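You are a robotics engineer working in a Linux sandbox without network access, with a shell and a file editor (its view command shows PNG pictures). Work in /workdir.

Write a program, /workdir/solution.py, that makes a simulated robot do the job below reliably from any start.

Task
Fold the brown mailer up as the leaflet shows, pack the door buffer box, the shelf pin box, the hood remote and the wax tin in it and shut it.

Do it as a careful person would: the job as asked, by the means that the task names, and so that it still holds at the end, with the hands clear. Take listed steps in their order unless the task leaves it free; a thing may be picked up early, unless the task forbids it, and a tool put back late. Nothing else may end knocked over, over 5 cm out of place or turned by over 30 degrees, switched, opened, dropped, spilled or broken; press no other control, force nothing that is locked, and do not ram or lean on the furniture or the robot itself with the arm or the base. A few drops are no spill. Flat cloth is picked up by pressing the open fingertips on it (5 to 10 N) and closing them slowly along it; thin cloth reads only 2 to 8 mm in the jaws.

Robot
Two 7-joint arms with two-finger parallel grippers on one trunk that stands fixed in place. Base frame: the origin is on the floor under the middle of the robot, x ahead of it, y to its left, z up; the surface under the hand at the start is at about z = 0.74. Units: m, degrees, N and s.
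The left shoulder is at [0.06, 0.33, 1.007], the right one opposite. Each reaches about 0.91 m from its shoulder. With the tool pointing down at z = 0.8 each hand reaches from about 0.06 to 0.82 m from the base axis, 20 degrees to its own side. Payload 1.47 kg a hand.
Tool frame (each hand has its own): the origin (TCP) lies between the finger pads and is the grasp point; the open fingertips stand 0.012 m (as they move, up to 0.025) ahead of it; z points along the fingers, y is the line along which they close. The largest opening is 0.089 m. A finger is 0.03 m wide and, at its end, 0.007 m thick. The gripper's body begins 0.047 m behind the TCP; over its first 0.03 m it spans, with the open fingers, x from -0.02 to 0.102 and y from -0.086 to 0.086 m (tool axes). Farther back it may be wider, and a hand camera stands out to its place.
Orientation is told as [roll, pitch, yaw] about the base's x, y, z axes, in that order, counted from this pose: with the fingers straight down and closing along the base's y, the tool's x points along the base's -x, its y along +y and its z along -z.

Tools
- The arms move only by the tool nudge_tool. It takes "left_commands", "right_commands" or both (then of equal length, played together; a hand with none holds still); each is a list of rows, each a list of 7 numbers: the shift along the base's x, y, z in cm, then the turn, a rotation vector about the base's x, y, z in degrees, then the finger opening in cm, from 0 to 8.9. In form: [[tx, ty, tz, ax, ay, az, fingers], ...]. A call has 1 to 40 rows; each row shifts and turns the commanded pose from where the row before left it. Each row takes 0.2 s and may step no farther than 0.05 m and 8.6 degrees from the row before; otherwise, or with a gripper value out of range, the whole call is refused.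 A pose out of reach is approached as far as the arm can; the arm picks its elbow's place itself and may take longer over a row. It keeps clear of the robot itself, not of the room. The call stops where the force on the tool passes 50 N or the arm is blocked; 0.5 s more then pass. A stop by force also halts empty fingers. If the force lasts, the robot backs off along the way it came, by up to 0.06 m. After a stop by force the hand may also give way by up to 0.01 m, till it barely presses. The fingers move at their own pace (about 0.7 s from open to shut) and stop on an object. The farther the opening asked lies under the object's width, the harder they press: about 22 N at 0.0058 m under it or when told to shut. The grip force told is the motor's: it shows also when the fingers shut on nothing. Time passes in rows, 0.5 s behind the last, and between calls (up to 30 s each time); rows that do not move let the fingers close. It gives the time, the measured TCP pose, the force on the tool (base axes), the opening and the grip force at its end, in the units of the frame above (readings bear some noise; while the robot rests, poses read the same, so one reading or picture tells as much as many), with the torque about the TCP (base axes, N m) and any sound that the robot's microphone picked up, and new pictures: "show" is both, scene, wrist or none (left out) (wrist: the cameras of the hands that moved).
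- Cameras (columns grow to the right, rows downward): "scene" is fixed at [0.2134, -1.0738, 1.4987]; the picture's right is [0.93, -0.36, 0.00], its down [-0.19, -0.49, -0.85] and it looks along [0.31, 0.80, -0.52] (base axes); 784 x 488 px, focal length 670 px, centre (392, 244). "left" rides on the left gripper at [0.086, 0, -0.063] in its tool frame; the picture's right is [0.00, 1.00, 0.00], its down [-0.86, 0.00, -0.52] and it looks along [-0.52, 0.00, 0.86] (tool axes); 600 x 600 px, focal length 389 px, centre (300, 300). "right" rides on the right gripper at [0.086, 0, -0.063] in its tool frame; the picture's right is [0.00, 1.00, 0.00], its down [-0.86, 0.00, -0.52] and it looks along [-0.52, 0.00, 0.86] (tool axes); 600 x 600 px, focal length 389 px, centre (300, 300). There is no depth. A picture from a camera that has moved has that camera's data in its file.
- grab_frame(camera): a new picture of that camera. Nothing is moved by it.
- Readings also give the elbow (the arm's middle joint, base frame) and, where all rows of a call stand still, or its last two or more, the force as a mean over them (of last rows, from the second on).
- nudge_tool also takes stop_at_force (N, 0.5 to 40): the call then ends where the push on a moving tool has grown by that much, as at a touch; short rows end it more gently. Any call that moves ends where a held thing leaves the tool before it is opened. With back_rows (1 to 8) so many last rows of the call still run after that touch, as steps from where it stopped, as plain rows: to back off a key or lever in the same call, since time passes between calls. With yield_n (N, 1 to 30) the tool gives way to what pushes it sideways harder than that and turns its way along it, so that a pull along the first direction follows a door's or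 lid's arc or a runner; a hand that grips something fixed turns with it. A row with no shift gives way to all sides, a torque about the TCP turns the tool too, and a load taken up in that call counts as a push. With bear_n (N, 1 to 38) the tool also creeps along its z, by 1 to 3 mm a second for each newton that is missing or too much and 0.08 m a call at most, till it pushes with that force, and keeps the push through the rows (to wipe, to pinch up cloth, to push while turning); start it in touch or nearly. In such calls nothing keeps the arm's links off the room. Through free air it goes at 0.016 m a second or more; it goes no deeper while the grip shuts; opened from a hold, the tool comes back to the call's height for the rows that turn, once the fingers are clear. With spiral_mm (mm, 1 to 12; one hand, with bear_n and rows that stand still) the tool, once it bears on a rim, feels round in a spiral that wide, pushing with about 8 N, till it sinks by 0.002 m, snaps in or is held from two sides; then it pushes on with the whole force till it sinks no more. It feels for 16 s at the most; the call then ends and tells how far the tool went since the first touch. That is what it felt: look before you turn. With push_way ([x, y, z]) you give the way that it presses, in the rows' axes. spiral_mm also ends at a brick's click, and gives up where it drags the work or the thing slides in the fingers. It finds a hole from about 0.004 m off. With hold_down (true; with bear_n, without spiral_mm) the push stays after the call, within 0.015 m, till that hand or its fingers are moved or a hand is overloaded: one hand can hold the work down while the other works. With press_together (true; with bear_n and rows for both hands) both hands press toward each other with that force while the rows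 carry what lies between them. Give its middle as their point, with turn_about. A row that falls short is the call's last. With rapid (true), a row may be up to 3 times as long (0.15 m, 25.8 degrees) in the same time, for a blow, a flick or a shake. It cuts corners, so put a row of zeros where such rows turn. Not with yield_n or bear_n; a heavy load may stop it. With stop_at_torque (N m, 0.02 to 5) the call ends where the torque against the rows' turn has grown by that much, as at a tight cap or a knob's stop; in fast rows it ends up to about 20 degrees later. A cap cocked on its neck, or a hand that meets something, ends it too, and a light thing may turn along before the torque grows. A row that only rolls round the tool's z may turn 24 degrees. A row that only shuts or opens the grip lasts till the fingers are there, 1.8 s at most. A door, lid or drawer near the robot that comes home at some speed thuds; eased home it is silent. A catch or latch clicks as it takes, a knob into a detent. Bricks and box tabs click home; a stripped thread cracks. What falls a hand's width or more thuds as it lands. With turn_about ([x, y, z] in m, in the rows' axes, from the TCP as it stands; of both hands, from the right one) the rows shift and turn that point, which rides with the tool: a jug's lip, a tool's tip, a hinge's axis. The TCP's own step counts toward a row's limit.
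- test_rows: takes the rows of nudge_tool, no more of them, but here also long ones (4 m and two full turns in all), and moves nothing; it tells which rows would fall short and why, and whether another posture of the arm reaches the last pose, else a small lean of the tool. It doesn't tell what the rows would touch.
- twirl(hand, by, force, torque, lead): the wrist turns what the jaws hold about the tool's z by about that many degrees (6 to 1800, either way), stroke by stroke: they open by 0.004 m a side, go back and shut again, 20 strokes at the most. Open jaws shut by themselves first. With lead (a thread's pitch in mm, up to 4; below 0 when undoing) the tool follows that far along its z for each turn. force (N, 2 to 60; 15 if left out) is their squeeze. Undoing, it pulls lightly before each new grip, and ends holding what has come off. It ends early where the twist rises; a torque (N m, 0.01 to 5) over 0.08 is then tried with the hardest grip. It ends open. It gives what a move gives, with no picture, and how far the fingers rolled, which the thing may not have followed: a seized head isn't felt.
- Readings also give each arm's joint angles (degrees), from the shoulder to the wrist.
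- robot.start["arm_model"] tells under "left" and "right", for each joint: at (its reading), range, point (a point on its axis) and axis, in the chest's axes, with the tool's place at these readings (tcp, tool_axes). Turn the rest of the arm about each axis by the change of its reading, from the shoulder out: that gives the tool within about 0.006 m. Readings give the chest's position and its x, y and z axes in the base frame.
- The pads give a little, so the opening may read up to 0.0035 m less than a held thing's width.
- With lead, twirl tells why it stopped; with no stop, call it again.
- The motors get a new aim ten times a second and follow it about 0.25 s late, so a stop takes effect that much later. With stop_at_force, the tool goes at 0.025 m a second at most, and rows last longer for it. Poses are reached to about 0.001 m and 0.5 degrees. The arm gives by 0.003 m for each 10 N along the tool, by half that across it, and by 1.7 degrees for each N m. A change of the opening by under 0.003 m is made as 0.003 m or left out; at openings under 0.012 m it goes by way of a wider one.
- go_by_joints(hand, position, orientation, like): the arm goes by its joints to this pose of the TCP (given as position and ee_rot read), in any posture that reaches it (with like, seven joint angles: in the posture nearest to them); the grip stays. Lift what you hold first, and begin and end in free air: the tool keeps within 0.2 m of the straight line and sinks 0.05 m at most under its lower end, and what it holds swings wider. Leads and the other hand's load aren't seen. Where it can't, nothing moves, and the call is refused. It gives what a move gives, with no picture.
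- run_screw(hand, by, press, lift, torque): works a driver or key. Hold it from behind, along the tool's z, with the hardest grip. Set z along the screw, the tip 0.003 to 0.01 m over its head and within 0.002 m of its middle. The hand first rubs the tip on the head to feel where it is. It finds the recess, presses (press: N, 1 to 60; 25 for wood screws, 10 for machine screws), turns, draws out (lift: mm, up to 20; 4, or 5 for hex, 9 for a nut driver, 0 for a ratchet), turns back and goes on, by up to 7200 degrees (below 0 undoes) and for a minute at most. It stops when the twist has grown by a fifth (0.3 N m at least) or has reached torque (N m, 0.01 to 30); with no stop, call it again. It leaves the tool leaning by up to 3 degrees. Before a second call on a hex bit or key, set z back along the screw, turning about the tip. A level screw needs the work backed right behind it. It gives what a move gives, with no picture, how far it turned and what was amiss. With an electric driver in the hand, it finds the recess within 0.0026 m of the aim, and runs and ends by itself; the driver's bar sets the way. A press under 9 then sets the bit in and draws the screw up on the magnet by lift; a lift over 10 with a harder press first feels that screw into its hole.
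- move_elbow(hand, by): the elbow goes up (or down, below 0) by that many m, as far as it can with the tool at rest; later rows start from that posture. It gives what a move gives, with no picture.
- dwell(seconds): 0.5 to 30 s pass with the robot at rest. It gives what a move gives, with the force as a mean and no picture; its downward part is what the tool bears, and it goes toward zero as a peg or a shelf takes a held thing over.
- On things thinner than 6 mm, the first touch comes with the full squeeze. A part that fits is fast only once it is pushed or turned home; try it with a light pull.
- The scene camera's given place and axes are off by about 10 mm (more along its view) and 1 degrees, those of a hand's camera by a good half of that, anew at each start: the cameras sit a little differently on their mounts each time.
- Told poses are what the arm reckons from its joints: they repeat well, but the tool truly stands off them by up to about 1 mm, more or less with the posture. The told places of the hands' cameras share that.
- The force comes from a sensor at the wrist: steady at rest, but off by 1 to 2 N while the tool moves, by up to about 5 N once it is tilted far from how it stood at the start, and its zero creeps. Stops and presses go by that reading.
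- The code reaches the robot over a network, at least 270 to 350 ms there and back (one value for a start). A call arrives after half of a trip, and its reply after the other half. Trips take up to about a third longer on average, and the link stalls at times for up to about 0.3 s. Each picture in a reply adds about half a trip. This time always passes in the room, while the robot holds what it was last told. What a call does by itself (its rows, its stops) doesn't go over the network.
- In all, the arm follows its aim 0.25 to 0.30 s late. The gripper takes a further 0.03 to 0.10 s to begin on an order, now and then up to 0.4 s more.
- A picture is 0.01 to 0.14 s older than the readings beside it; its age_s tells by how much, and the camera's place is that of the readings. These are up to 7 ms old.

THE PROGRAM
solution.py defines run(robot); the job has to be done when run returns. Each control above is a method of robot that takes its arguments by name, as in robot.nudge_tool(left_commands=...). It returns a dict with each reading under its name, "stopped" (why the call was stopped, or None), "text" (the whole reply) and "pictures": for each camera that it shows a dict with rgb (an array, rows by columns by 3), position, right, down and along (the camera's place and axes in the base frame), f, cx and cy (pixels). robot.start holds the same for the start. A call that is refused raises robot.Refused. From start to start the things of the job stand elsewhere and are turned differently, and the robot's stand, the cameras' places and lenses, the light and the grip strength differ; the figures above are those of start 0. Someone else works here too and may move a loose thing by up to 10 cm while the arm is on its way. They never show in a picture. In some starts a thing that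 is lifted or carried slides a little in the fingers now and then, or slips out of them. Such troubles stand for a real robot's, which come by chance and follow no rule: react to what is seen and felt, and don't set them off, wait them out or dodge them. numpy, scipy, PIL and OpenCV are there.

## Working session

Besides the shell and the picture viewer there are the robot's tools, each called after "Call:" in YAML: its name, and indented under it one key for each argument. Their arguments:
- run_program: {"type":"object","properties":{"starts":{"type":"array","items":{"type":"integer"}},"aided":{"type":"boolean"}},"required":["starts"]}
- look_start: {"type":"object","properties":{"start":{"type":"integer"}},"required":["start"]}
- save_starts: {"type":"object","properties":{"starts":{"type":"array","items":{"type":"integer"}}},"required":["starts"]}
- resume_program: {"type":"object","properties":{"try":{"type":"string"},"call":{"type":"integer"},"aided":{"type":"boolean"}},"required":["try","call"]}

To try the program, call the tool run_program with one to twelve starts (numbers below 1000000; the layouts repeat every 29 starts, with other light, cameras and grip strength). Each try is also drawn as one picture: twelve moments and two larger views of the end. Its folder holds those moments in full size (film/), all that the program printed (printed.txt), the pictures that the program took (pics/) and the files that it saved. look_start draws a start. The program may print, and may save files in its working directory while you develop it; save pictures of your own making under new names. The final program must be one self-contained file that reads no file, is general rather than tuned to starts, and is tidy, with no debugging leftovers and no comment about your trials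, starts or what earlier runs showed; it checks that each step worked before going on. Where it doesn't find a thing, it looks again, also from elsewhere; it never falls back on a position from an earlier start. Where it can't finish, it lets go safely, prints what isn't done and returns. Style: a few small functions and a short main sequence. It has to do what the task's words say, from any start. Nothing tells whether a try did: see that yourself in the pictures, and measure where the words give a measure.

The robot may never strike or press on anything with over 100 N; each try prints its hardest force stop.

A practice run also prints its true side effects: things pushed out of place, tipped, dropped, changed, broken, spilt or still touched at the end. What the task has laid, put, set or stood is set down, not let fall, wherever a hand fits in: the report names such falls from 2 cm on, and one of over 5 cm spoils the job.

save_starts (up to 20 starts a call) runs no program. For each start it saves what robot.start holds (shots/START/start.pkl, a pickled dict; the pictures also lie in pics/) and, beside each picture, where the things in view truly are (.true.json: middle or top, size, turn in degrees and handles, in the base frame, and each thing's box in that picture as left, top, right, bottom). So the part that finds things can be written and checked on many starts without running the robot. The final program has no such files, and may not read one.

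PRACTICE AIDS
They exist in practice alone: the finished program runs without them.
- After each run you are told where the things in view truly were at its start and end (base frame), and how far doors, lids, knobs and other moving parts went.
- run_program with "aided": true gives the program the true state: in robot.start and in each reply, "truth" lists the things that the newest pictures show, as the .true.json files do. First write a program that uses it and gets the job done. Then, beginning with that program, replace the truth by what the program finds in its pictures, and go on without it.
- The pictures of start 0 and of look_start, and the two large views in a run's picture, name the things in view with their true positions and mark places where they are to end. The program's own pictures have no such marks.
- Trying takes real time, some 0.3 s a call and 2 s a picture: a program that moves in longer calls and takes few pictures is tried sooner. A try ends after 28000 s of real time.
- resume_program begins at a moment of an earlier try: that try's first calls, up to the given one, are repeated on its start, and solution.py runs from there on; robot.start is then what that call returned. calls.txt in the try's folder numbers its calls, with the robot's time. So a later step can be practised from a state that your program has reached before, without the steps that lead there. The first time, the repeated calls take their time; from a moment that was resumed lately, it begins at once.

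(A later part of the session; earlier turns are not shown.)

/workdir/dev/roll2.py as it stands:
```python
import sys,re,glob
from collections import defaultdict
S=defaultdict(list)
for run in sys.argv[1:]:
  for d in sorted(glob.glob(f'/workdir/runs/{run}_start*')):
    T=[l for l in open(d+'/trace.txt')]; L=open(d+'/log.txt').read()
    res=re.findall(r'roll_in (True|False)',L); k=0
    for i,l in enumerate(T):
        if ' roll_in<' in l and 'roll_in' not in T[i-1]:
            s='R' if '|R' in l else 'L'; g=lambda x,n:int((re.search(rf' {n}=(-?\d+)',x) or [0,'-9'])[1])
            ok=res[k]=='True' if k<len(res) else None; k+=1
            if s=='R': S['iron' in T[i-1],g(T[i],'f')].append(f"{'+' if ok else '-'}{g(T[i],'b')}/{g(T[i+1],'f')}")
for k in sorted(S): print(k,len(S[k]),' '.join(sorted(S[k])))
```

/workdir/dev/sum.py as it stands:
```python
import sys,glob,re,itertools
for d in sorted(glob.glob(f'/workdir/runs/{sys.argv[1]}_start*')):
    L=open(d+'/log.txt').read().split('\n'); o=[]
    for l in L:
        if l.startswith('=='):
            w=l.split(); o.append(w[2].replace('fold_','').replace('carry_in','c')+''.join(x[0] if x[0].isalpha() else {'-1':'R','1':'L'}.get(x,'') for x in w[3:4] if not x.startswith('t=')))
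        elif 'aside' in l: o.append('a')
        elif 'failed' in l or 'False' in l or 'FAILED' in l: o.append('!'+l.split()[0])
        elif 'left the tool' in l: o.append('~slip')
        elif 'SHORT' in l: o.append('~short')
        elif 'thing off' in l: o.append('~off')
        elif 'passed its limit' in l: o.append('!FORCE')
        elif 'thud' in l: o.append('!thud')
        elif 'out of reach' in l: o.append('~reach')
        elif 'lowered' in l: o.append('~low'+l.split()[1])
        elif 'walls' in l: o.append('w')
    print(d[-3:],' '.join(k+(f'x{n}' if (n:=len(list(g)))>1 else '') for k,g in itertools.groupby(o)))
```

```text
start 710: the program ran to its end; ended at 1266 s after 505 calls; force stops 0; side effects: none; picture: runs/098_start710/film.png
truly, at the start (base frame, m): brown mailer middle [0.575, 0.01, 0.741], turned -73.0 degrees; door buffer box middle [0.695, -0.349, 0.748], turned 75.0 degrees; brown mailer inside top [0.578, 0.011, 0.743], turned -73.0 degrees; shelf pin box middle [0.582, 0.305, 0.749], turned -54.0 degrees; hood remote middle [0.804, -0.167, 0.748], turned 81.0 degrees; wax tin middle [0.742, 0.252, 0.749], turned 157.0 degrees; brown mailer right front ear middle [0.525, -0.132, 0.741], turned to -0.0 degrees (shut 90.0, open 0.0); brown mailer left front ear middle [0.454, 0.099, 0.741], turned to -0.0 degrees (shut 90.0, open 0.0); brown mailer left inner wall middle [0.516, 0.2, 0.741], turned to 0.0 degrees (shut 90.0, open 0.0); brown mailer left wall top middle [0.526, 0.167, 0.741], turned to 0.0 degrees (shut 90.0, open 0.0); brown mailer left outer wall middle [0.536, 0.134, 0.741], turned to -0.0 degrees (shut 90.0, open 0.0); brown mailer front wall middle [0.488, -0.017, 0.741], turned to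 0.0 degrees (shut 90.0, open 0.0); brown mailer right outer wall middle [0.613, -0.115, 0.741], turned to -0.0 degrees (shut 90.0, open 0.0); brown mailer right wall top middle [0.623, -0.148, 0.741], turned to 0.0 degrees (shut 90.0, open 0.0); brown mailer right inner wall middle [0.633, -0.181, 0.741], turned to 0.0 degrees (shut 90.0, open 0.0); brown mailer left back ear middle [0.624, 0.152, 0.741], turned to 0.0 degrees (shut 90.0, open 0.0)
truly, at the end (base frame, m): brown mailer right wall top middle [0.517, -0.099, 0.804], turned to 93.2 degrees (shut 90.0, open 0.0); brown mailer right outer wall middle [0.517, -0.102, 0.773], turned to 89.6 degrees (shut 90.0, open 0.0); brown mailer right lid wing middle [0.517, -0.091, 0.78], turned to 89.0 degrees (shut 90.0, open 0.0); brown mailer right inner wall middle [0.517, -0.095, 0.773], turned to 86.1 degrees (shut 90.0, open 0.0); brown mailer lid middle [0.516, -0.003, 0.803], turned to 90.4 degrees (shut 90.0, open 0.0); brown mailer left wall top middle [0.513, 0.092, 0.804], turned to 93.1 degrees (shut 90.0, open 0.0); brown mailer tuck flap middle [0.459, -0.005, 0.774], turned to 89.2 degrees (shut 90.0, open 0.0); brown mailer front wall middle [0.456, -0.005, 0.773], turned to 89.4 degrees (shut 90.0, open 0.0); brown mailer back wall middle [0.573, -0.002, 0.773], turned to 90.7 degrees (shut 90.0, open 0.0); brown mailer left lid wing middle [0.514, 0.084, 0.78], turned to 89.1 degrees (shut 90.0, open 0.0); brown mailer left outer wall middle [0.513, 0.095, 0.773], turned to 89.6 degrees (shut 90.0, open 0.0); brown mailer left inner wall middle [0.513, 0.088, 0.773], turned to 86.3 degrees (shut 90.0, open 0.0)
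truly, parts that move: brown mailer right front ear turns from 90 (shut) to 0 (open) degrees: -0 at the start, -1.5 to 136.4 on the way, 89.5 at the end; brown mailer left front ear turns from 90 (shut) to 0 (open) degrees: -0 at the start, -1.5 to 136.2 on the way, 89.5 at the end; brown mailer left inner wall turns from 90 (shut) to 0 (open) degrees: 0 at the start, 0 to 108.5 on the way, 86.3 at the end; brown mailer left wall top turns from 90 (shut) to 0 (open) degrees: 0 at the start, -0.8 to 99 on the way, 93.1 at the end; brown mailer left outer wall turns from 90 (shut) to 0 (open) degrees: -0 at the start, -0.2 to 90.4 on the way, 89.6 at the end; brown mailer front wall turns from 90 (shut) to 0 (open) degrees: 0 at the start, 0 to 135.4 on the way, 89.4 at the end; brown mailer right outer wall turns from 90 (shut) to 0 (open) degrees: -0 at the start, -0.2 to 90.4 on the way, 89.6 at the end; brown mailer right wall top turns from 90 (shut) to 0 (open) degrees: 0 at the start, -0.7 to 98.3 on the way, 93.2 at the end
DONE

start 686: the program ran to its end; ended at 1153 s after 450 calls; force stops 0; side effects: none; picture: runs/098_start686/film.png
truly, at the start (base frame, m): brown mailer middle [0.516, 0.009, 0.741], turned -106.0 degrees; door buffer box middle [0.564, -0.283, 0.748], turned -31.0 degrees; brown mailer inside top [0.52, 0.008, 0.743], turned -106.0 degrees; shelf pin box middle [0.519, 0.371, 0.749], turned -179.0 degrees; hood remote middle [0.833, -0.191, 0.748], turned -49.0 degrees; wax tin middle [0.588, 0.299, 0.749], turned 160.0 degrees; brown mailer left front ear middle [0.463, 0.15, 0.741], turned to -0.0 degrees (shut 90.0, open 0.0); brown mailer left inner wall middle [0.57, 0.201, 0.741], turned to 0.0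 degrees (shut 90.0, open 0.0); brown mailer left wall top middle [0.561, 0.168, 0.741], turned to 0.0 degrees (shut 90.0, open 0.0); brown mailer left outer wall middle [0.551, 0.135, 0.741], turned to -0.0 degrees (shut 90.0, open 0.0); brown mailer front wall middle [0.43, 0.034, 0.741], turned to 0.0 degrees (shut 90.0, open 0.0); brown mailer left back ear middle [0.635, 0.102, 0.741], turned to 0.0 degrees (shut 90.0, open 0.0); brown mailer right front ear middle [0.398, -0.083, 0.741], turned to -0.0 degrees (shut 90.0, open 0.0); brown mailer right wall top middle [0.472, -0.149, 0.741], turned to 0.0 degrees (shut 90.0, open 0.0); brown mailer right outer wall middle [0.481, -0.116, 0.741], turned to -0.0 degrees (shut 90.0, open 0.0); brown mailer right inner wall middle [0.463, -0.182, 0.741], turned to 0.0 degrees (shut 90.0, open 0.0)
truly, at the end (base frame, m): brown mailer middle [0.491, 0.005, 0.741], turned -92.0 degrees; brown mailer right wall top middle [0.487, -0.09, 0.804], turned to 93.0 degrees (shut 90.0, open 0.0); brown mailer right outer wall middle [0.487, -0.094, 0.773], turned to 89.6 degrees (shut 90.0, open 0.0); brown mailer right lid wing middle [0.488, -0.083, 0.779], turned to 89.0 degrees (shut 90.0, open 0.0); brown mailer right inner wall middle [0.487, -0.087, 0.773], turned to 86.4 degrees (shut 90.0, open 0.0); brown mailer lid middle [0.491, 0.005, 0.802], turned to 91.1 degrees (shut 90.0, open 0.0); brown mailer left wall top middle [0.494, 0.1, 0.804], turned to 90.8 degrees (shut 90.0, open 0.0); brown mailer tuck flap middle [0.434, 0.007, 0.772], turned to 88.5 degrees (shut 90.0, open 0.0); brown mailer front wall middle [0.431, 0.007, 0.773], turned to 89.5 degrees (shut 90.0, open 0.0); brown mailer back wall middle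 [0.549, 0.003, 0.773], turned to 90.9 degrees (shut 90.0, open 0.0); brown mailer left outer wall middle [0.494, 0.103, 0.773], turned to 89.6 degrees (shut 90.0, open 0.0); brown mailer left lid wing middle [0.495, 0.092, 0.779], turned to 89.0 degrees (shut 90.0, open 0.0); brown mailer left inner wall middle [0.494, 0.096, 0.773], turned to 88.5 degrees (shut 90.0, open 0.0)
truly, parts that move: brown mailer left front ear turns from 90 (shut) to 0 (open) degrees: -0 at the start, -2.5 to 135.6 on the way, 89.5 at the end; brown mailer left inner wall turns from 90 (shut) to 0 (open) degrees: 0 at the start, 0 to 108.1 on the way, 88.5 at the end; brown mailer left wall top turns from 90 (shut) to 0 (open) degrees: 0 at the start, -0.9 to 98.2 on the way, 90.8 at the end; brown mailer left outer wall turns from 90 (shut) to 0 (open) degrees: -0 at the start, -0.1 to 90.4 on the way, 89.6 at the end; brown mailer front wall turns from 90 (shut) to 0 (open) degrees: 0 at the start, 0 to 136.1 on the way, 89.5 at the end; brown mailer left back ear turns from 90 (shut) to 0 (open) degrees: 0 at the start, -2.5 to 134.7 on the way, 89.5 at the end; brown mailer right front ear turns from 90 (shut) to 0 (open) degrees: -0 at the start, -2.5 to 135.6 on the way, 89.5 at the end; brown mailer right wall top turns from 90 (shut) to 0 (open) degrees: 0 at the start, -0.1 to 98.4 on the way, 93 at the end
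DONE

start 669: the program ran to its end; ended at 1179 s after 460 calls; force stops 0; side effects: none; picture: runs/098_start669/film.png
truly, at the start (base frame, m): brown mailer middle [0.597, -0.004, 0.741], turned -122.0 degrees; door buffer box middle [0.566, -0.354, 0.748], turned -64.0 degrees; brown mailer inside top [0.601, -0.006, 0.743], turned -122.0 degrees; shelf pin box middle [0.645, 0.301, 0.749], turned -39.0 degrees; hood remote middle [0.758, -0.341, 0.748], turned 136.0 degrees; wax tin middle [0.475, 0.198, 0.749], turned 122.0 degrees; brown mailer front wall middle [0.521, 0.045, 0.741], turned to 0.0 degrees (shut 90.0, open 0.0); brown mailer left front ear middle [0.587, 0.147, 0.741], turned to -0.0 degrees (shut 90.0, open 0.0); brown mailer right inner wall middle [0.491, -0.172, 0.741], turned to 0.0 degrees (shut 90.0, open 0.0); brown mailer right wall top middle [0.509, -0.143, 0.741], turned to 0.0 degrees (shut 90.0, open 0.0); brown mailer right outer wall middle [0.528, -0.113, 0.741], turned to -0.0 degrees (shut 90.0, open 0.0); brown mailer right front ear middle [0.457, -0.058, 0.741], turned to -0.0 degrees (shut 90.0, open 0.0); brown mailer left outer wall middle [0.667, 0.106, 0.741], turned to -0.0 degrees (shut 90.0, open 0.0); brown mailer right back ear middle [0.608, -0.154, 0.741], turned to 0.0 degrees (shut 90.0, open 0.0); brown mailer left wall top middle [0.686, 0.136, 0.741], turned to 0.0 degrees (shut 90.0, open 0.0); brown mailer left inner wall middle [0.704, 0.165, 0.741], turned to 0.0 degrees (shut 90.0, open 0.0)
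truly, at the end (base frame, m): brown mailer right wall top middle [0.486, -0.098, 0.804], turned to 92.9 degrees (shut 90.0, open 0.0); brown mailer right outer wall middle [0.486, -0.102, 0.773], turned to 89.6 degrees (shut 90.0, open 0.0); brown mailer right lid wing middle [0.487, -0.091, 0.779], turned to 89.0 degrees (shut 90.0, open 0.0); brown mailer right inner wall middle [0.486, -0.095, 0.773], turned to 86.5 degrees (shut 90.0, open 0.0); brown mailer lid middle [0.488, -0.003, 0.802], turned to 91.2 degrees (shut 90.0, open 0.0); brown mailer left wall top middle [0.49, 0.092, 0.804], turned to 92.8 degrees (shut 90.0, open 0.0); brown mailer front wall middle [0.429, -0.002, 0.773], turned to 89.3 degrees (shut 90.0, open 0.0); brown mailer tuck flap middle [0.432, -0.002, 0.772], turned to 88.4 degrees (shut 90.0, open 0.0); brown mailer back wall middle [0.546, -0.005, 0.773], turned to 91.0 degrees (shut 90.0, open 0.0); brown mailer left outer wall middle [0.49, 0.095, 0.773], turned to 89.6 degrees (shut 90.0, open 0.0); brown mailer left lid wing middle [0.491, 0.084, 0.779], turned to 89.0 degrees (shut 90.0, open 0.0); brown mailer left inner wall middle [0.49, 0.088, 0.773], turned to 86.5 degrees (shut 90.0, open 0.0)
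truly, parts that move: brown mailer front wall turns from 90 (shut) to 0 (open) degrees: 0 at the start, 0 to 135.3 on the way, 89.3 at the end; brown mailer left front ear turns from 90 (shut) to 0 (open) degrees: -0 at the start, -1.5 to 135.6 on the way, 89.5 at the end; brown mailer right inner wall turns from 90 (shut) to 0 (open) degrees: 0 at the start, 0 to 109.2 on the way, 86.5 at the end; brown mailer right wall top turns from 90 (shut) to 0 (open) degrees: 0 at the start, -0.7 to 97.9 on the way, 92.9 at the end; brown mailer right outer wall turns from 90 (shut) to 0 (open) degrees: -0 at the start, -0.1 to 90.6 on the way, 89.6 at the end; brown mailer right front ear turns from 90 (shut) to 0 (open) degrees: -0 at the start, -1.5 to 138 on the way, 89.5 at the end; brown mailer left outer wall turns from 90 (shut) to 0 (open) degrees: -0 at the start, -0.1 to 90.4 on the way, 89.6 at the end; brown mailer right back ear turns from 90 (shut) to 0 (open) degrees: 0 at the start, -1.1 to 132.3 on the way, 89.5 at the end
DONE

start 688: the program ran to its end; ended at 1184 s after 448 calls; force stops 0; side effects: none; picture: runs/098_start688/film.png
truly, at the start (base frame, m): brown mailer middle [0.571, -0.006, 0.741], turned -109.0 degrees; door buffer box middle [0.501, -0.342, 0.748], turned -89.0 degrees; brown mailer inside top [0.575, -0.007, 0.743], turned -109.0 degrees; shelf pin box middle [0.791, 0.192, 0.749], turned -134.0 degrees; hood remote middle [0.632, -0.295, 0.748], turned -77.0 degrees; wax tin middle [0.674, 0.306, 0.749], turned -53.0 degrees; brown mailer left front ear middle [0.527, 0.138, 0.741], turned to -0.0 degrees (shut 90.0, open 0.0); brown mailer front wall middle [0.486, 0.024, 0.741], turned to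 0.0 degrees (shut 90.0, open 0.0); brown mailer left outer wall middle [0.614, 0.117, 0.741], turned to -0.0 degrees (shut 90.0, open 0.0); brown mailer left wall top middle [0.625, 0.15, 0.741], turned to 0.0 degrees (shut 90.0, open 0.0); brown mailer left inner wall middle [0.637, 0.182, 0.741], turned to 0.0 degrees (shut 90.0, open 0.0); brown mailer right front ear middle [0.447, -0.09, 0.741], turned to -0.0 degrees (shut 90.0, open 0.0); brown mailer right inner wall middle [0.505, -0.193, 0.741], turned to 0.0 degrees (shut 90.0, open 0.0); brown mailer right wall top middle [0.516, -0.161, 0.741], turned to 0.0 degrees (shut 90.0, open 0.0); brown mailer right outer wall middle [0.528, -0.128, 0.741], turned to -0.0 degrees (shut 90.0, open 0.0); brown mailer right back ear middle [0.615, -0.149, 0.741], turned to 0.0 degrees (shut 90.0, open 0.0)
truly, at the end (base frame, m): brown mailer right wall top middle [0.489, -0.099, 0.804], turned to 92.8 degrees (shut 90.0, open 0.0); brown mailer right outer wall middle [0.489, -0.103, 0.773], turned to 89.6 degrees (shut 90.0, open 0.0); brown mailer right lid wing middle [0.49, -0.092, 0.78], turned to 89.0 degrees (shut 90.0, open 0.0); brown mailer right inner wall middle [0.489, -0.096, 0.773], turned to 86.5 degrees (shut 90.0, open 0.0); brown mailer lid middle [0.493, -0.004, 0.803], turned to 90.3 degrees (shut 90.0, open 0.0); brown mailer left wall top middle [0.496, 0.091, 0.804], turned to 90.5 degrees (shut 90.0, open 0.0); brown mailer tuck flap middle [0.436, -0.002, 0.773], turned to 89.3 degrees (shut 90.0, open 0.0); brown mailer front wall middle [0.433, -0.002, 0.773], turned to 89.2 degrees (shut 90.0, open 0.0); brown mailer back wall middle [0.551, -0.006, 0.773], turned to 91.2 degrees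 (shut 90.0, open 0.0); brown mailer left lid wing middle [0.496, 0.083, 0.78], turned to 89.0 degrees (shut 90.0, open 0.0); brown mailer left outer wall middle [0.496, 0.094, 0.773], turned to 89.6 degrees (shut 90.0, open 0.0); brown mailer left inner wall middle [0.496, 0.087, 0.773], turned to 88.9 degrees (shut 90.0, open 0.0)
truly, parts that move: brown mailer left front ear turns from 90 (shut) to 0 (open) degrees: -0 at the start, -2 to 136.7 on the way, 89.5 at the end; brown mailer front wall turns from 90 (shut) to 0 (open) degrees: 0 at the start, 0 to 135.7 on the way, 89.2 at the end; brown mailer left outer wall turns from 90 (shut) to 0 (open) degrees: -0 at the start, -0 to 90.4 on the way, 89.6 at the end; brown mailer left wall top turns from 90 (shut) to 0 (open) degrees: 0 at the start, -0.6 to 98.9 on the way, 90.5 at the end; brown mailer left inner wall turns from 90 (shut) to 0 (open) degrees: 0 at the start, 0 to 108.5 on the way, 88.9 at the end; brown mailer right front ear turns from 90 (shut) to 0 (open) degrees: -0 at the start, -2 to 136.2 on the way, 89.5 at the end; brown mailer right inner wall turns from 90 (shut) to 0 (open) degrees: 0 at the start, 0 to 109.3 on the way, 86.5 at the end; brown mailer right wall top turns from 90 (shut) to 0 (open) degrees: 0 at the start, -0.7 to 99 on the way, 92.8 at the end
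DONE

start 689: the program ran to its end; ended at 1171 s after 479 calls; force stops 0; side effects: none; picture: runs/098_start689/film.png
truly, at the start (base frame, m): brown mailer middle [0.552, 0.024, 0.741], turned -120.0 degrees; door buffer box middle [0.594, -0.321, 0.748], turned -137.0 degrees; brown mailer inside top [0.556, 0.022, 0.743], turned -120.0 degrees; shelf pin box middle [0.571, 0.294, 0.749], turned 60.0 degrees; hood remote middle [0.703, -0.27, 0.748], turned 128.0 degrees; wax tin middle [0.712, 0.267, 0.749], turned -151.0 degrees; brown mailer right inner wall middle [0.453, -0.148, 0.741], turned to 0.0 degrees (shut 90.0, open 0.0); brown mailer right wall top middle [0.47, -0.118, 0.741], turned to 0.0 degrees (shut 90.0, open 0.0); brown mailer right back ear middle [0.569, -0.125, 0.741], turned to 0.0 degrees (shut 90.0, open 0.0); brown mailer right outer wall middle [0.487, -0.088, 0.741], turned to -0.0 degrees (shut 90.0, open 0.0); brown mailer left front ear middle [0.536, 0.174, 0.741], turned to -0.0 degrees (shut 90.0, open 0.0); brown mailer front wall middle [0.474, 0.07, 0.741], turned to 0.0 degrees (shut 90.0, open 0.0); brown mailer right lid wing middle [0.653, -0.161, 0.741], turned to 0.0 degrees (shut 90.0, open 0.0); brown mailer right front ear middle [0.414, -0.036, 0.741], turned to -0.0 degrees (shut 90.0, open 0.0); brown mailer left outer wall middle [0.617, 0.137, 0.741], turned to -0.0 degrees (shut 90.0, open 0.0); brown mailer left wall top middle [0.635, 0.167, 0.741], turned to 0.0 degrees (shut 90.0, open 0.0)
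truly, at the end (base frame, m): brown mailer middle [0.494, 0.023, 0.741], turned -92.0 degrees; brown mailer right wall top middle [0.491, -0.072, 0.804], turned to 92.9 degrees (shut 90.0, open 0.0); brown mailer right outer wall middle [0.49, -0.075, 0.773], turned to 89.6 degrees (shut 90.0, open 0.0); brown mailer right lid wing middle [0.491, -0.064, 0.779], turned to 89.0 degrees (shut 90.0, open 0.0); brown mailer right inner wall middle [0.491, -0.068, 0.773], turned to 86.4 degrees (shut 90.0, open 0.0); brown mailer left wall top middle [0.497, 0.118, 0.804], turned to 93.6 degrees (shut 90.0, open 0.0); brown mailer lid middle [0.494, 0.023, 0.802], turned to 91.0 degrees (shut 90.0, open 0.0); brown mailer tuck flap middle [0.437, 0.025, 0.772], turned to 88.6 degrees (shut 90.0, open 0.0); brown mailer front wall middle [0.434, 0.025, 0.773], turned to 89.2 degrees (shut 90.0, open 0.0); brown mailer left outer wall middle [0.497, 0.122, 0.773], turned to 89.6 degrees (shut 90.0, open 0.0); brown mailer left lid wing middle [0.497, 0.11, 0.779], turned to 89.0 degrees (shut 90.0, open 0.0); brown mailer back wall middle [0.552, 0.021, 0.773], turned to 91.1 degrees (shut 90.0, open 0.0); brown mailer left inner wall middle [0.497, 0.114, 0.773], turned to 85.7 degrees (shut 90.0, open 0.0)
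truly, parts that move: brown mailer right inner wall turns from 90 (shut) to 0 (open) degrees: 0 at the start, 0 to 108.7 on the way, 86.4 at the end; brown mailer right wall top turns from 90 (shut) to 0 (open) degrees: 0 at the start, -0.8 to 98.2 on the way, 92.9 at the end; brown mailer right back ear turns from 90 (shut) to 0 (open) degrees: 0 at the start, -1.1 to 131 on the way, 89.5 at the end; brown mailer right outer wall turns from 90 (shut) to 0 (open) degrees: -0 at the start, -0 to 90.9 on the way, 89.6 at the end; brown mailer left front ear turns from 90 (shut) to 0 (open) degrees: -0 at the start, -3.4 to 137.5 on the way, 89.5 at the end; brown mailer front wall turns from 90 (shut) to 0 (open) degrees: 0 at the start, 0 to 136.7 on the way, 89.2 at the end; brown mailer right lid wing turns from 90 (shut) to 0 (open) degrees: 0 at the start, -1.6 to 165.6 on the way, 89 at the end; brown mailer right front ear turns from 90 (shut) to 0 (open) degrees: -0 at the start, -3.4 to 132.3 on the way, 89.5 at the end
DONE

start 690: the program ran to its end; ended at 1189 s after 466 calls; force stops 0; side effects: none; picture: runs/098_start690/film.png
truly, at the start (base frame, m): brown mailer middle [0.543, 0.103, 0.741], turned -79.0 degrees; door buffer box middle [0.524, -0.201, 0.748], turned -140.0 degrees; brown mailer inside top [0.547, 0.104, 0.743], turned -79.0 degrees; shelf pin box middle [0.624, 0.334, 0.749], turned 20.0 degrees; hood remote middle [0.763, -0.087, 0.748], turned -176.0 degrees; wax tin middle [0.784, 0.284, 0.749], turned -162.0 degrees; brown mailer right front ear middle [0.477, -0.033, 0.741], turned to -0.0 degrees (shut 90.0, open 0.0); brown mailer right inner wall middle [0.579, -0.093, 0.741], turned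 to 0.0 degrees (shut 90.0, open 0.0); brown mailer right wall top middle [0.573, -0.059, 0.741], turned to 0.0 degrees (shut 90.0, open 0.0); brown mailer right outer wall middle [0.567, -0.025, 0.741], turned to -0.0 degrees (shut 90.0, open 0.0); brown mailer left inner wall middle [0.506, 0.299, 0.741], turned to 0.0 degrees (shut 90.0, open 0.0); brown mailer left wall top middle [0.512, 0.265, 0.741], turned to 0.0 degrees (shut 90.0, open 0.0); brown mailer left front ear middle [0.433, 0.206, 0.741], turned to -0.0 degrees (shut 90.0, open 0.0); brown mailer left outer wall middle [0.519, 0.231, 0.741], turned to -0.0 degrees (shut 90.0, open 0.0); brown mailer front wall middle [0.454, 0.086, 0.741], turned to 0.0 degrees (shut 90.0, open 0.0); brown mailer right back ear middle [0.653, 0.0, 0.741], turned to 0.0 degrees (shut 90.0, open 0.0)
truly, at the end (base frame, m): brown mailer right wall top middle [0.488, -0.045, 0.804], turned to 93.4 degrees (shut 90.0, open 0.0); brown mailer right outer wall middle [0.488, -0.049, 0.773], turned to 89.6 degrees (shut 90.0, open 0.0); brown mailer right lid wing middle [0.488, -0.038, 0.779], turned to 89.0 degrees (shut 90.0, open 0.0); brown mailer right inner wall middle [0.488, -0.042, 0.773], turned to 85.9 degrees (shut 90.0, open 0.0); brown mailer lid middle [0.488, 0.05, 0.802], turned to 91.0 degrees (shut 90.0, open 0.0); brown mailer left wall top middle [0.488, 0.145, 0.804], turned to 92.8 degrees (shut 90.0, open 0.0); brown mailer front wall middle [0.428, 0.05, 0.773], turned to 89.2 degrees (shut 90.0, open 0.0); brown mailer tuck flap middle [0.431, 0.05, 0.772], turned to 88.7 degrees (shut 90.0, open 0.0); brown mailer back wall middle [0.546, 0.05, 0.773], turned to 91.2 degrees (shut 90.0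, open 0.0); brown mailer left outer wall middle [0.488, 0.148, 0.773], turned to 89.6 degrees (shut 90.0, open 0.0); brown mailer left lid wing middle [0.488, 0.137, 0.779], turned to 89.0 degrees (shut 90.0, open 0.0); brown mailer left inner wall middle [0.488, 0.141, 0.773], turned to 86.5 degrees (shut 90.0, open 0.0)
truly, parts that move: brown mailer right front ear turns from 90 (shut) to 0 (open) degrees: -0 at the start, -2.2 to 133.7 on the way, 89.5 at the end; brown mailer right inner wall turns from 90 (shut) to 0 (open) degrees: 0 at the start, 0 to 108.7 on the way, 85.9 at the end; brown mailer right wall top turns from 90 (shut) to 0 (open) degrees: 0 at the start, -0.6 to 98.3 on the way, 93.4 at the end; brown mailer right outer wall turns from 90 (shut) to 0 (open) degrees: -0 at the start, -0.2 to 90.4 on the way, 89.6 at the end; brown mailer left inner wall turns from 90 (shut) to 0 (open) degrees: 0 at the start, 0 to 108.3 on the way, 86.5 at the end; brown mailer left wall top turns from 90 (shut) to 0 (open) degrees: 0 at the start, -0.4 to 98.9 on the way, 92.8 at the end; brown mailer left front ear turns from 90 (shut) to 0 (open) degrees: -0 at the start, -2.2 to 135.3 on the way, 89.5 at the end; brown mailer left outer wall turns from 90 (shut) to 0 (open) degrees: -0 at the start, -0.2 to 90.4 on the way, 89.6 at the end
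DONE

start 691: the program ran to its end; ended at 1217 s after 466 calls; force stops 0; side effects: none; picture: runs/098_start691/film.png
truly, at the start (base frame, m): brown mailer middle [0.568, -0.081, 0.741], turned -83.0 degrees; door buffer box middle [0.777, -0.347, 0.748], turned 133.0 degrees; brown mailer inside top [0.572, -0.081, 0.743], turned -83.0 degrees; shelf pin box middle [0.437, 0.276, 0.749], turned -94.0 degrees; hood remote middle [0.681, -0.356, 0.748], turned -42.0 degrees; wax tin middle [0.772, 0.178, 0.749], turned -81.0 degrees; brown mailer left front ear middle [0.465, 0.029, 0.741], turned to -0.0 degrees (shut 90.0, open 0.0); brown mailer left wall top middle [0.548, 0.083, 0.741], turned to 0.0 degrees (shut 90.0, open 0.0); brown mailer left inner wall middle [0.544, 0.117, 0.741], turned to 0.0 degrees (shut 90.0, open 0.0); brown mailer left outer wall middle [0.553, 0.048, 0.741], turned to -0.0 degrees (shut 90.0, open 0.0); brown mailer front wall middle [0.478, -0.092, 0.741], turned to 0.0 degrees (shut 90.0, open 0.0); brown mailer right front ear middle [0.494, -0.212, 0.741], turned to -0.0 degrees (shut 90.0, open 0.0); brown mailer left back ear middle [0.642, 0.05, 0.741], turned to 0.0 degrees (shut 90.0, open 0.0); brown mailer right outer wall middle [0.583, -0.21, 0.741], turned to -0.0 degrees (shut 90.0, open 0.0); brown mailer right wall top middle [0.587, -0.245, 0.741], turned to 0.0 degrees (shut 90.0, open 0.0); brown mailer back wall middle [0.658, -0.07, 0.741], turned to -0.0 degrees (shut 90.0, open 0.0)
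truly, at the end (base frame, m): brown mailer middle [0.489, -0.062, 0.741], turned -89.0 degrees; brown mailer right wall top middle [0.49, -0.157, 0.804], turned to 92.9 degrees (shut 90.0, open 0.0); brown mailer right outer wall middle [0.49, -0.161, 0.773], turned to 89.6 degrees (shut 90.0, open 0.0); brown mailer right lid wing middle [0.491, -0.149, 0.779], turned to 89.0 degrees (shut 90.0, open 0.0); brown mailer right inner wall middle [0.49, -0.153, 0.773], turned to 86.4 degrees (shut 90.0, open 0.0); brown mailer left wall top middle [0.488, 0.033, 0.804], turned to 92.7 degrees (shut 90.0, open 0.0); brown mailer lid middle [0.489, -0.062, 0.802], turned to 91.1 degrees (shut 90.0, open 0.0); brown mailer front wall middle [0.43, -0.063, 0.773], turned to 89.2 degrees (shut 90.0, open 0.0); brown mailer tuck flap middle [0.433, -0.063, 0.772], turned to 88.5 degrees (shut 90.0, open 0.0); brown mailer left outer wall middle [0.488, 0.036, 0.773], turned to 89.6 degrees (shut 90.0, open 0.0); brown mailer left lid wing middle [0.488, 0.025, 0.779], turned to 89.0 degrees (shut 90.0, open 0.0); brown mailer back wall middle [0.547, -0.061, 0.773], turned to 91.2 degrees (shut 90.0, open 0.0); brown mailer left inner wall middle [0.488, 0.029, 0.773], turned to 86.7 degrees (shut 90.0, open 0.0)
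truly, parts that move: brown mailer left front ear turns from 90 (shut) to 0 (open) degrees: -0 at the start, -2 to 137.6 on the way, 89.5 at the end; brown mailer left wall top turns from 90 (shut) to 0 (open) degrees: 0 at the start, -0.8 to 98.2 on the way, 92.7 at the end; brown mailer left inner wall turns from 90 (shut) to 0 (open) degrees: 0 at the start, 0 to 107.5 on the way, 86.7 at the end; brown mailer left outer wall turns from 90 (shut) to 0 (open) degrees: -0 at the start, -0.3 to 90.4 on the way, 89.6 at the end; brown mailer front wall turns from 90 (shut) to 0 (open) degrees: 0 at the start, 0 to 135.7 on the way, 89.2 at the end; brown mailer right front ear turns from 90 (shut) to 0 (open) degrees: -0 at the start, -2 to 135.1 on the way, 89.5 at the end; brown mailer left back ear turns from 90 (shut) to 0 (open) degrees: 0 at the start, -2.3 to 134.3 on the way, 89.5 at the end; brown mailer right outer wall turns from 90 (shut) to 0 (open) degrees: -0 at the start, -0.1 to 91.3 on the way, 89.6 at the end
DONE

start 692: the program ran to its end; ended at 1277 s after 510 calls; force stops 0; side effects: none; picture: runs/098_start692/film.png
truly, at the start (base frame, m): brown mailer middle [0.648, 0.06, 0.741], turned 92.0 degrees; door buffer box middle [0.532, -0.242, 0.748], turned -153.0 degrees; brown mailer inside top [0.644, 0.06, 0.743], turned 92.0 degrees; shelf pin box middle [0.495, 0.293, 0.749], turned 57.0 degrees; hood remote middle [0.737, -0.273, 0.748], turned -176.0 degrees; wax tin middle [0.809, 0.214, 0.749], turned 173.0 degrees; brown mailer right lid wing middle [0.465, 0.165, 0.741], turned to 0.0 degrees (shut 90.0, open 0.0); brown mailer right back ear middle [0.555, 0.178, 0.741], turned to 0.0 degrees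 (shut 90.0, open 0.0); brown mailer lid middle [0.468, 0.054, 0.741], turned to -0.0 degrees (shut 90.0, open 0.0); brown mailer back wall middle [0.557, 0.057, 0.741], turned to -0.0 degrees (shut 90.0, open 0.0); brown mailer right outer wall middle [0.644, 0.19, 0.741], turned to -0.0 degrees (shut 90.0, open 0.0); brown mailer right wall top middle [0.643, 0.224, 0.741], turned to 0.0 degrees (shut 90.0, open 0.0); brown mailer right inner wall middle [0.642, 0.259, 0.741], turned to 0.0 degrees (shut 90.0, open 0.0); brown mailer tuck flap middle [0.383, 0.052, 0.741], turned to -0.0 degrees (shut 90.0, open 0.0); brown mailer right front ear middle [0.733, 0.183, 0.741], turned to -0.0 degrees (shut 90.0, open 0.0); brown mailer left lid wing middle [0.471, -0.056, 0.741], turned to 0.0 degrees (shut 90.0, open 0.0)
truly, at the end (base frame, m): brown mailer middle [0.488, 0.051, 0.741], turned -91.0 degrees; brown mailer right wall top middle [0.487, -0.044, 0.804], turned to 93.0 degrees (shut 90.0, open 0.0); brown mailer right outer wall middle [0.487, -0.047, 0.773], turned to 89.6 degrees (shut 90.0, open 0.0); brown mailer right lid wing middle [0.488, -0.036, 0.779], turned to 89.0 degrees (shut 90.0, open 0.0); brown mailer right inner wall middle [0.487, -0.04, 0.773], turned to 86.4 degrees (shut 90.0, open 0.0); brown mailer lid middle [0.488, 0.051, 0.802], turned to 91.1 degrees (shut 90.0, open 0.0); brown mailer left wall top middle [0.489, 0.147, 0.804], turned to 91.8 degrees (shut 90.0, open 0.0); brown mailer front wall middle [0.429, 0.052, 0.773], turned to 89.3 degrees (shut 90.0, open 0.0); brown mailer tuck flap middle [0.432, 0.052, 0.772], turned to 88.4 degrees (shut 90.0, open 0.0); brown mailer back wall middle [0.546, 0.051, 0.773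], turned to 91.1 degrees (shut 90.0, open 0.0); brown mailer left outer wall middle [0.489, 0.15, 0.773], turned to 89.6 degrees (shut 90.0, open 0.0); brown mailer left lid wing middle [0.49, 0.139, 0.779], turned to 89.0 degrees (shut 90.0, open 0.0); brown mailer left inner wall middle [0.489, 0.143, 0.773], turned to 87.5 degrees (shut 90.0, open 0.0)
truly, parts that move: brown mailer right lid wing turns from 90 (shut) to 0 (open) degrees: 0 at the start, -1 to 165.4 on the way, 89 at the end; brown mailer right back ear turns from 90 (shut) to 0 (open) degrees: 0 at the start, -1.1 to 132.8 on the way, 89.5 at the end; brown mailer lid turns from 90 (shut) to 0 (open) degrees: -0 at the start, -1.9 to 91.1 on the way, 91.1 at the end; brown mailer back wall turns from 90 (shut) to 0 (open) degrees: -0 at the start, -0 to 91.1 on the way, 91.1 at the end; brown mailer right outer wall turns from 90 (shut) to 0 (open) degrees: -0 at the start, -0.1 to 90.4 on the way, 89.6 at the end; brown mailer right wall top turns from 90 (shut) to 0 (open) degrees: 0 at the start, -0.7 to 98.3 on the way, 93 at the end; brown mailer right inner wall turns from 90 (shut) to 0 (open) degrees: 0 at the start, 0 to 108.8 on the way, 86.4 at the end; brown mailer tuck flap turns from 90 (shut) to 0 (open) degrees: -0 at the start, -0.5 to 111.8 on the way, 88.4 at the end
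DONE

start 693: the program ran to its end; ended at 1278 s after 467 calls; force stops 0; side effects: none; picture: runs/098_start693/film.png
truly, at the start (base frame, m): brown mailer middle [0.53, 0.057, 0.741], turned -77.0 degrees; door buffer box middle [0.623, -0.245, 0.748], turned -118.0 degrees; brown mailer inside top [0.533, 0.058, 0.743], turned -77.0 degrees; shelf pin box middle [0.587, 0.337, 0.749], turned -146.0 degrees; hood remote middle [0.802, -0.159, 0.748], turned -133.0 degrees; wax tin middle [0.763, 0.301, 0.749], turned -136.0 degrees; brown mailer left front ear middle [0.415, 0.154, 0.741], turned to -0.0 degrees (shut 90.0, open 0.0); brown mailer right front ear middle [0.47, -0.082, 0.741], turned to -0.0 degrees (shut 90.0, open 0.0); brown mailer left inner wall middle [0.484, 0.25, 0.741], turned to 0.0 degrees (shut 90.0, open 0.0); brown mailer left wall top middle [0.492, 0.217, 0.741], turned to 0.0 degrees (shut 90.0, open 0.0); brown mailer left outer wall middle [0.5, 0.183, 0.741], turned to -0.0 degrees (shut 90.0, open 0.0); brown mailer front wall middle [0.442, 0.036, 0.741], turned to 0.0 degrees (shut 90.0, open 0.0); brown mailer right outer wall middle [0.559, -0.07, 0.741], turned to -0.0 degrees (shut 90.0, open 0.0); brown mailer right wall top middle [0.567, -0.104, 0.741], turned to 0.0 degrees (shut 90.0, open 0.0); brown mailer left back ear middle [0.589, 0.195, 0.741], turned to 0.0 degrees (shut 90.0, open 0.0); brown mailer right inner wall middle [0.575, -0.137, 0.741], turned to 0.0 degrees (shut 90.0, open 0.0)
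truly, at the end (base frame, m): brown mailer right wall top middle [0.493, -0.045, 0.804], turned to 93.0 degrees (shut 90.0, open 0.0); brown mailer right outer wall middle [0.493, -0.049, 0.773], turned to 89.6 degrees (shut 90.0, open 0.0); brown mailer right lid wing middle [0.493, -0.037, 0.779], turned to 89.0 degrees (shut 90.0, open 0.0); brown mailer right inner wall middle [0.493, -0.041, 0.773], turned to 86.4 degrees (shut 90.0, open 0.0); brown mailer lid middle [0.491, 0.05, 0.802], turned to 91.0 degrees (shut 90.0, open 0.0); brown mailer left wall top middle [0.488, 0.145, 0.804], turned to 92.3 degrees (shut 90.0, open 0.0); brown mailer tuck flap middle [0.434, 0.049, 0.772], turned to 88.6 degrees (shut 90.0, open 0.0); brown mailer front wall middle [0.431, 0.048, 0.773], turned to 89.3 degrees (shut 90.0, open 0.0); brown mailer back wall middle [0.549, 0.051, 0.773], turned to 91.1 degrees (shut 90.0, open 0.0); brown mailer left lid wing middle [0.489, 0.137, 0.779], turned to 89.0 degrees (shut 90.0, open 0.0); brown mailer left outer wall middle [0.488, 0.148, 0.773], turned to 89.6 degrees (shut 90.0, open 0.0); brown mailer left inner wall middle [0.488, 0.141, 0.773], turned to 87.0 degrees (shut 90.0, open 0.0)
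truly, parts that move: brown mailer left front ear turns from 90 (shut) to 0 (open) degrees: -0 at the start, -2.1 to 136.3 on the way, 89.5 at the end; brown mailer right front ear turns from 90 (shut) to 0 (open) degrees: -0 at the start, -2.1 to 139.4 on the way, 89.5 at the end; brown mailer left inner wall turns from 90 (shut) to 0 (open) degrees: 0 at the start, 0 to 108.9 on the way, 87 at the end; brown mailer left wall top turns from 90 (shut) to 0 (open) degrees: 0 at the start, -0.7 to 98.7 on the way, 92.3 at the end; brown mailer left outer wall turns from 90 (shut) to 0 (open) degrees: -0 at the start, -0.3 to 90.4 on the way, 89.6 at the end; brown mailer front wall turns from 90 (shut) to 0 (open) degrees: 0 at the start, 0 to 135.8 on the way, 89.3 at the end; brown mailer right outer wall turns from 90 (shut) to 0 (open) degrees: -0 at the start, -0.1 to 90.4 on the way, 89.6 at the end; brown mailer right wall top turns from 90 (shut) to 0 (open) degrees: 0 at the start, -0.6 to 98.3 on the way, 93 at the end
DONE
```

```bash
cd /workdir; for r in 098; do for d in runs/${r}_start*; do echo -n "$(basename $d): "; grep -E "walls|roll_in|iron failed|== .* fold_side" $d/log.txt | sed -E 's/\[.*\]//; s/== [0-9]+ fold_side/|S/; s/ t=[0-9]+//; s/walls//; s/roll_in//' | tr -s ' \n' ' ' ; echo; done; done; python3 dev/roll2.py 098; python3 dev/sum.py 098 | cut -c1-260
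```

```text
098_start669: |S -1 85/85 79/55 92/92 66/66 92/92 66/66 86/92 88/89 86/92 89/89 True |S 1 True 
098_start686: |S -1 85/85 82/83 91/91 87/83 91/91 87/83 88/88 86/83 88/88 86/83 88/87 88/83 86/86 88/83 True |S 1 True 
098_start688: |S -1 86/85 85/85 91/92 89/85 91/92 89/85 89/90 88/85 88/88 88/85 87/87 88/85 True |S 1 True 
098_start689: |S -1 85/84 83/55 92/92 88/55 92/92 88/55 90/89 87/55 88/88 87/55 87/87 87/55 True |S 1 True 
098_start690: |S -1 85/86 84/57 88/86 89/90 89/86 89/90 87/87 88/90 True |S 1 True 
098_start691: |S -1 89/90 83/84 92/92 89/90 92/92 89/90 90/90 88/89 87/88 87/87 True |S 1 True 
098_start692: |S -1 87/87 82/57 91/92 88/57 91/92 88/57 88/89 87/57 88/88 87/57 87/87 87/57 True |S 1 True 
098_start693: |S -1 88/88 80/56 90/91 89/56 90/91 89/56 88/89 88/56 87/87 88/56 True |S 1 True 
098_start701: |S -1 87/88 81/81 92/92 88/89 92/92 88/89 90/90 87/88 88/88 87/87 87/87 87/88 True |S 1 True 
098_start705: |S -1 84/87 84/84 89/92 89/89 89/92 89/89 87/89 88/88 False 90/92 89/89 87/90 88/88 86/88 88/88 True |S 1 True 
098_start706: |S -1 88/88 80/80 91/92 68/67 92/92 68/67 88/92 89/89 88/92 89/89 88/88 88/89 87/86 88/89 True |S 1 True 
098_start710: |S -1 85/87 78/78 92/92 87/78 92/92 87/78 89/90 86/78 87/88 85/78 86/88 86/78 True |S 1 True 
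(False, 89) 1 +89/89
(True, 86) 2 +88/87 +89/86
(True, 87) 3 +88/88 +88/88 +89/87
(True, 88) 6 +88/88 +88/89 +88/90 +89/88 +89/88 +89/89
(True, 91) 1 -89/91
669 drag ax2 drag front lift_back back earsR earsL sideR wx5 ~shortx2 sideL ~shortx2 ch cd cs ~low-5.8 cw put_righth wingR wingL crease_tuck shut_lid
686 drag ax2 drag front lift_back back earsR earsL sideR wx7 sideL ~shortx2 ch cd cs ~low-5.6 cw wingR wingL crease_tuck shut_lid
688 ~off drag ax2 drag front lift_back back earsR earsL sideR wx6 sideL ch cd cs ~low-5.4 cw wingR wingL crease_tuck shut_lid
689 ~offx2 drag a drag front lift_backx2 back earsR earsL sideR wx6 ~shortx2 a sideL ch cd cs ~low-5.6 cw wingR wingL crease_tuck shut_lid ~slip
690 drag ax2 ~slip a front lift_back back earsR earsL sideR wx4 sideL ch cd cs ~low-5.6 cw ~slip cw wingR wingL crease_tuck shut_lid
691 drag ax3 front lift_back back earsR earsL sideR wx5 sideL ch cd cs ~low-4.6 cw ~low2.8 wingR wingL crease_tuck shut_lid
692 drag ~off ax3 dragx4 front lift_back back earsR earsL sideR wx6 sideL ch cd cs ~low-5.2 cw ~low3.3 wingR wingL crease_tuck shut_lid
693 drag ax2 drag front lift_back back earsR earsL sideR wx5 ~short sideL ch cd ~low5.1 cs ~low-5.1 cw wingR wingL crease_tuck shut_lid
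701 drag a drag front lift_back back earsR earsL sideR wx6 sideL ch ~low4.4 cd cs ~low-5.8 cw wingR wingL crease_tuck shut_lid
705 ~offx2 drag ax2 front lift_backx2 back earsR earsL sideR wx4 !roll_in wx3 sideL ch ~offx3 a ch cd cs ~low-6.2 cw wingR wingL crease_tuck shut_lid
706 drag ax3 front lift_back back earsR earsL sideR wx7 sideL ch cd cs ~low-6.7 cw wingR wingL crease_tuck shut_lid
710 drag ax2 ~off a drag front lift_back back earsR earsL sideR wx6 sideL ch a ch cd cs ~low-6.0 cw wingR wingL crease_tuck shut_lid
```

```bash
cd /workdir; cat src/*.py > solution.py; cp solution.py dev/final_v2.py; awk 'length>120' solution.py; python3 -m pyflakes solution.py 2>&1 | head; grep -n "truth\|open(\|pickle" solution.py | head; wc -l solution.py
```

```text
python3.13: No module named pyflakes
1717 solution.py
```

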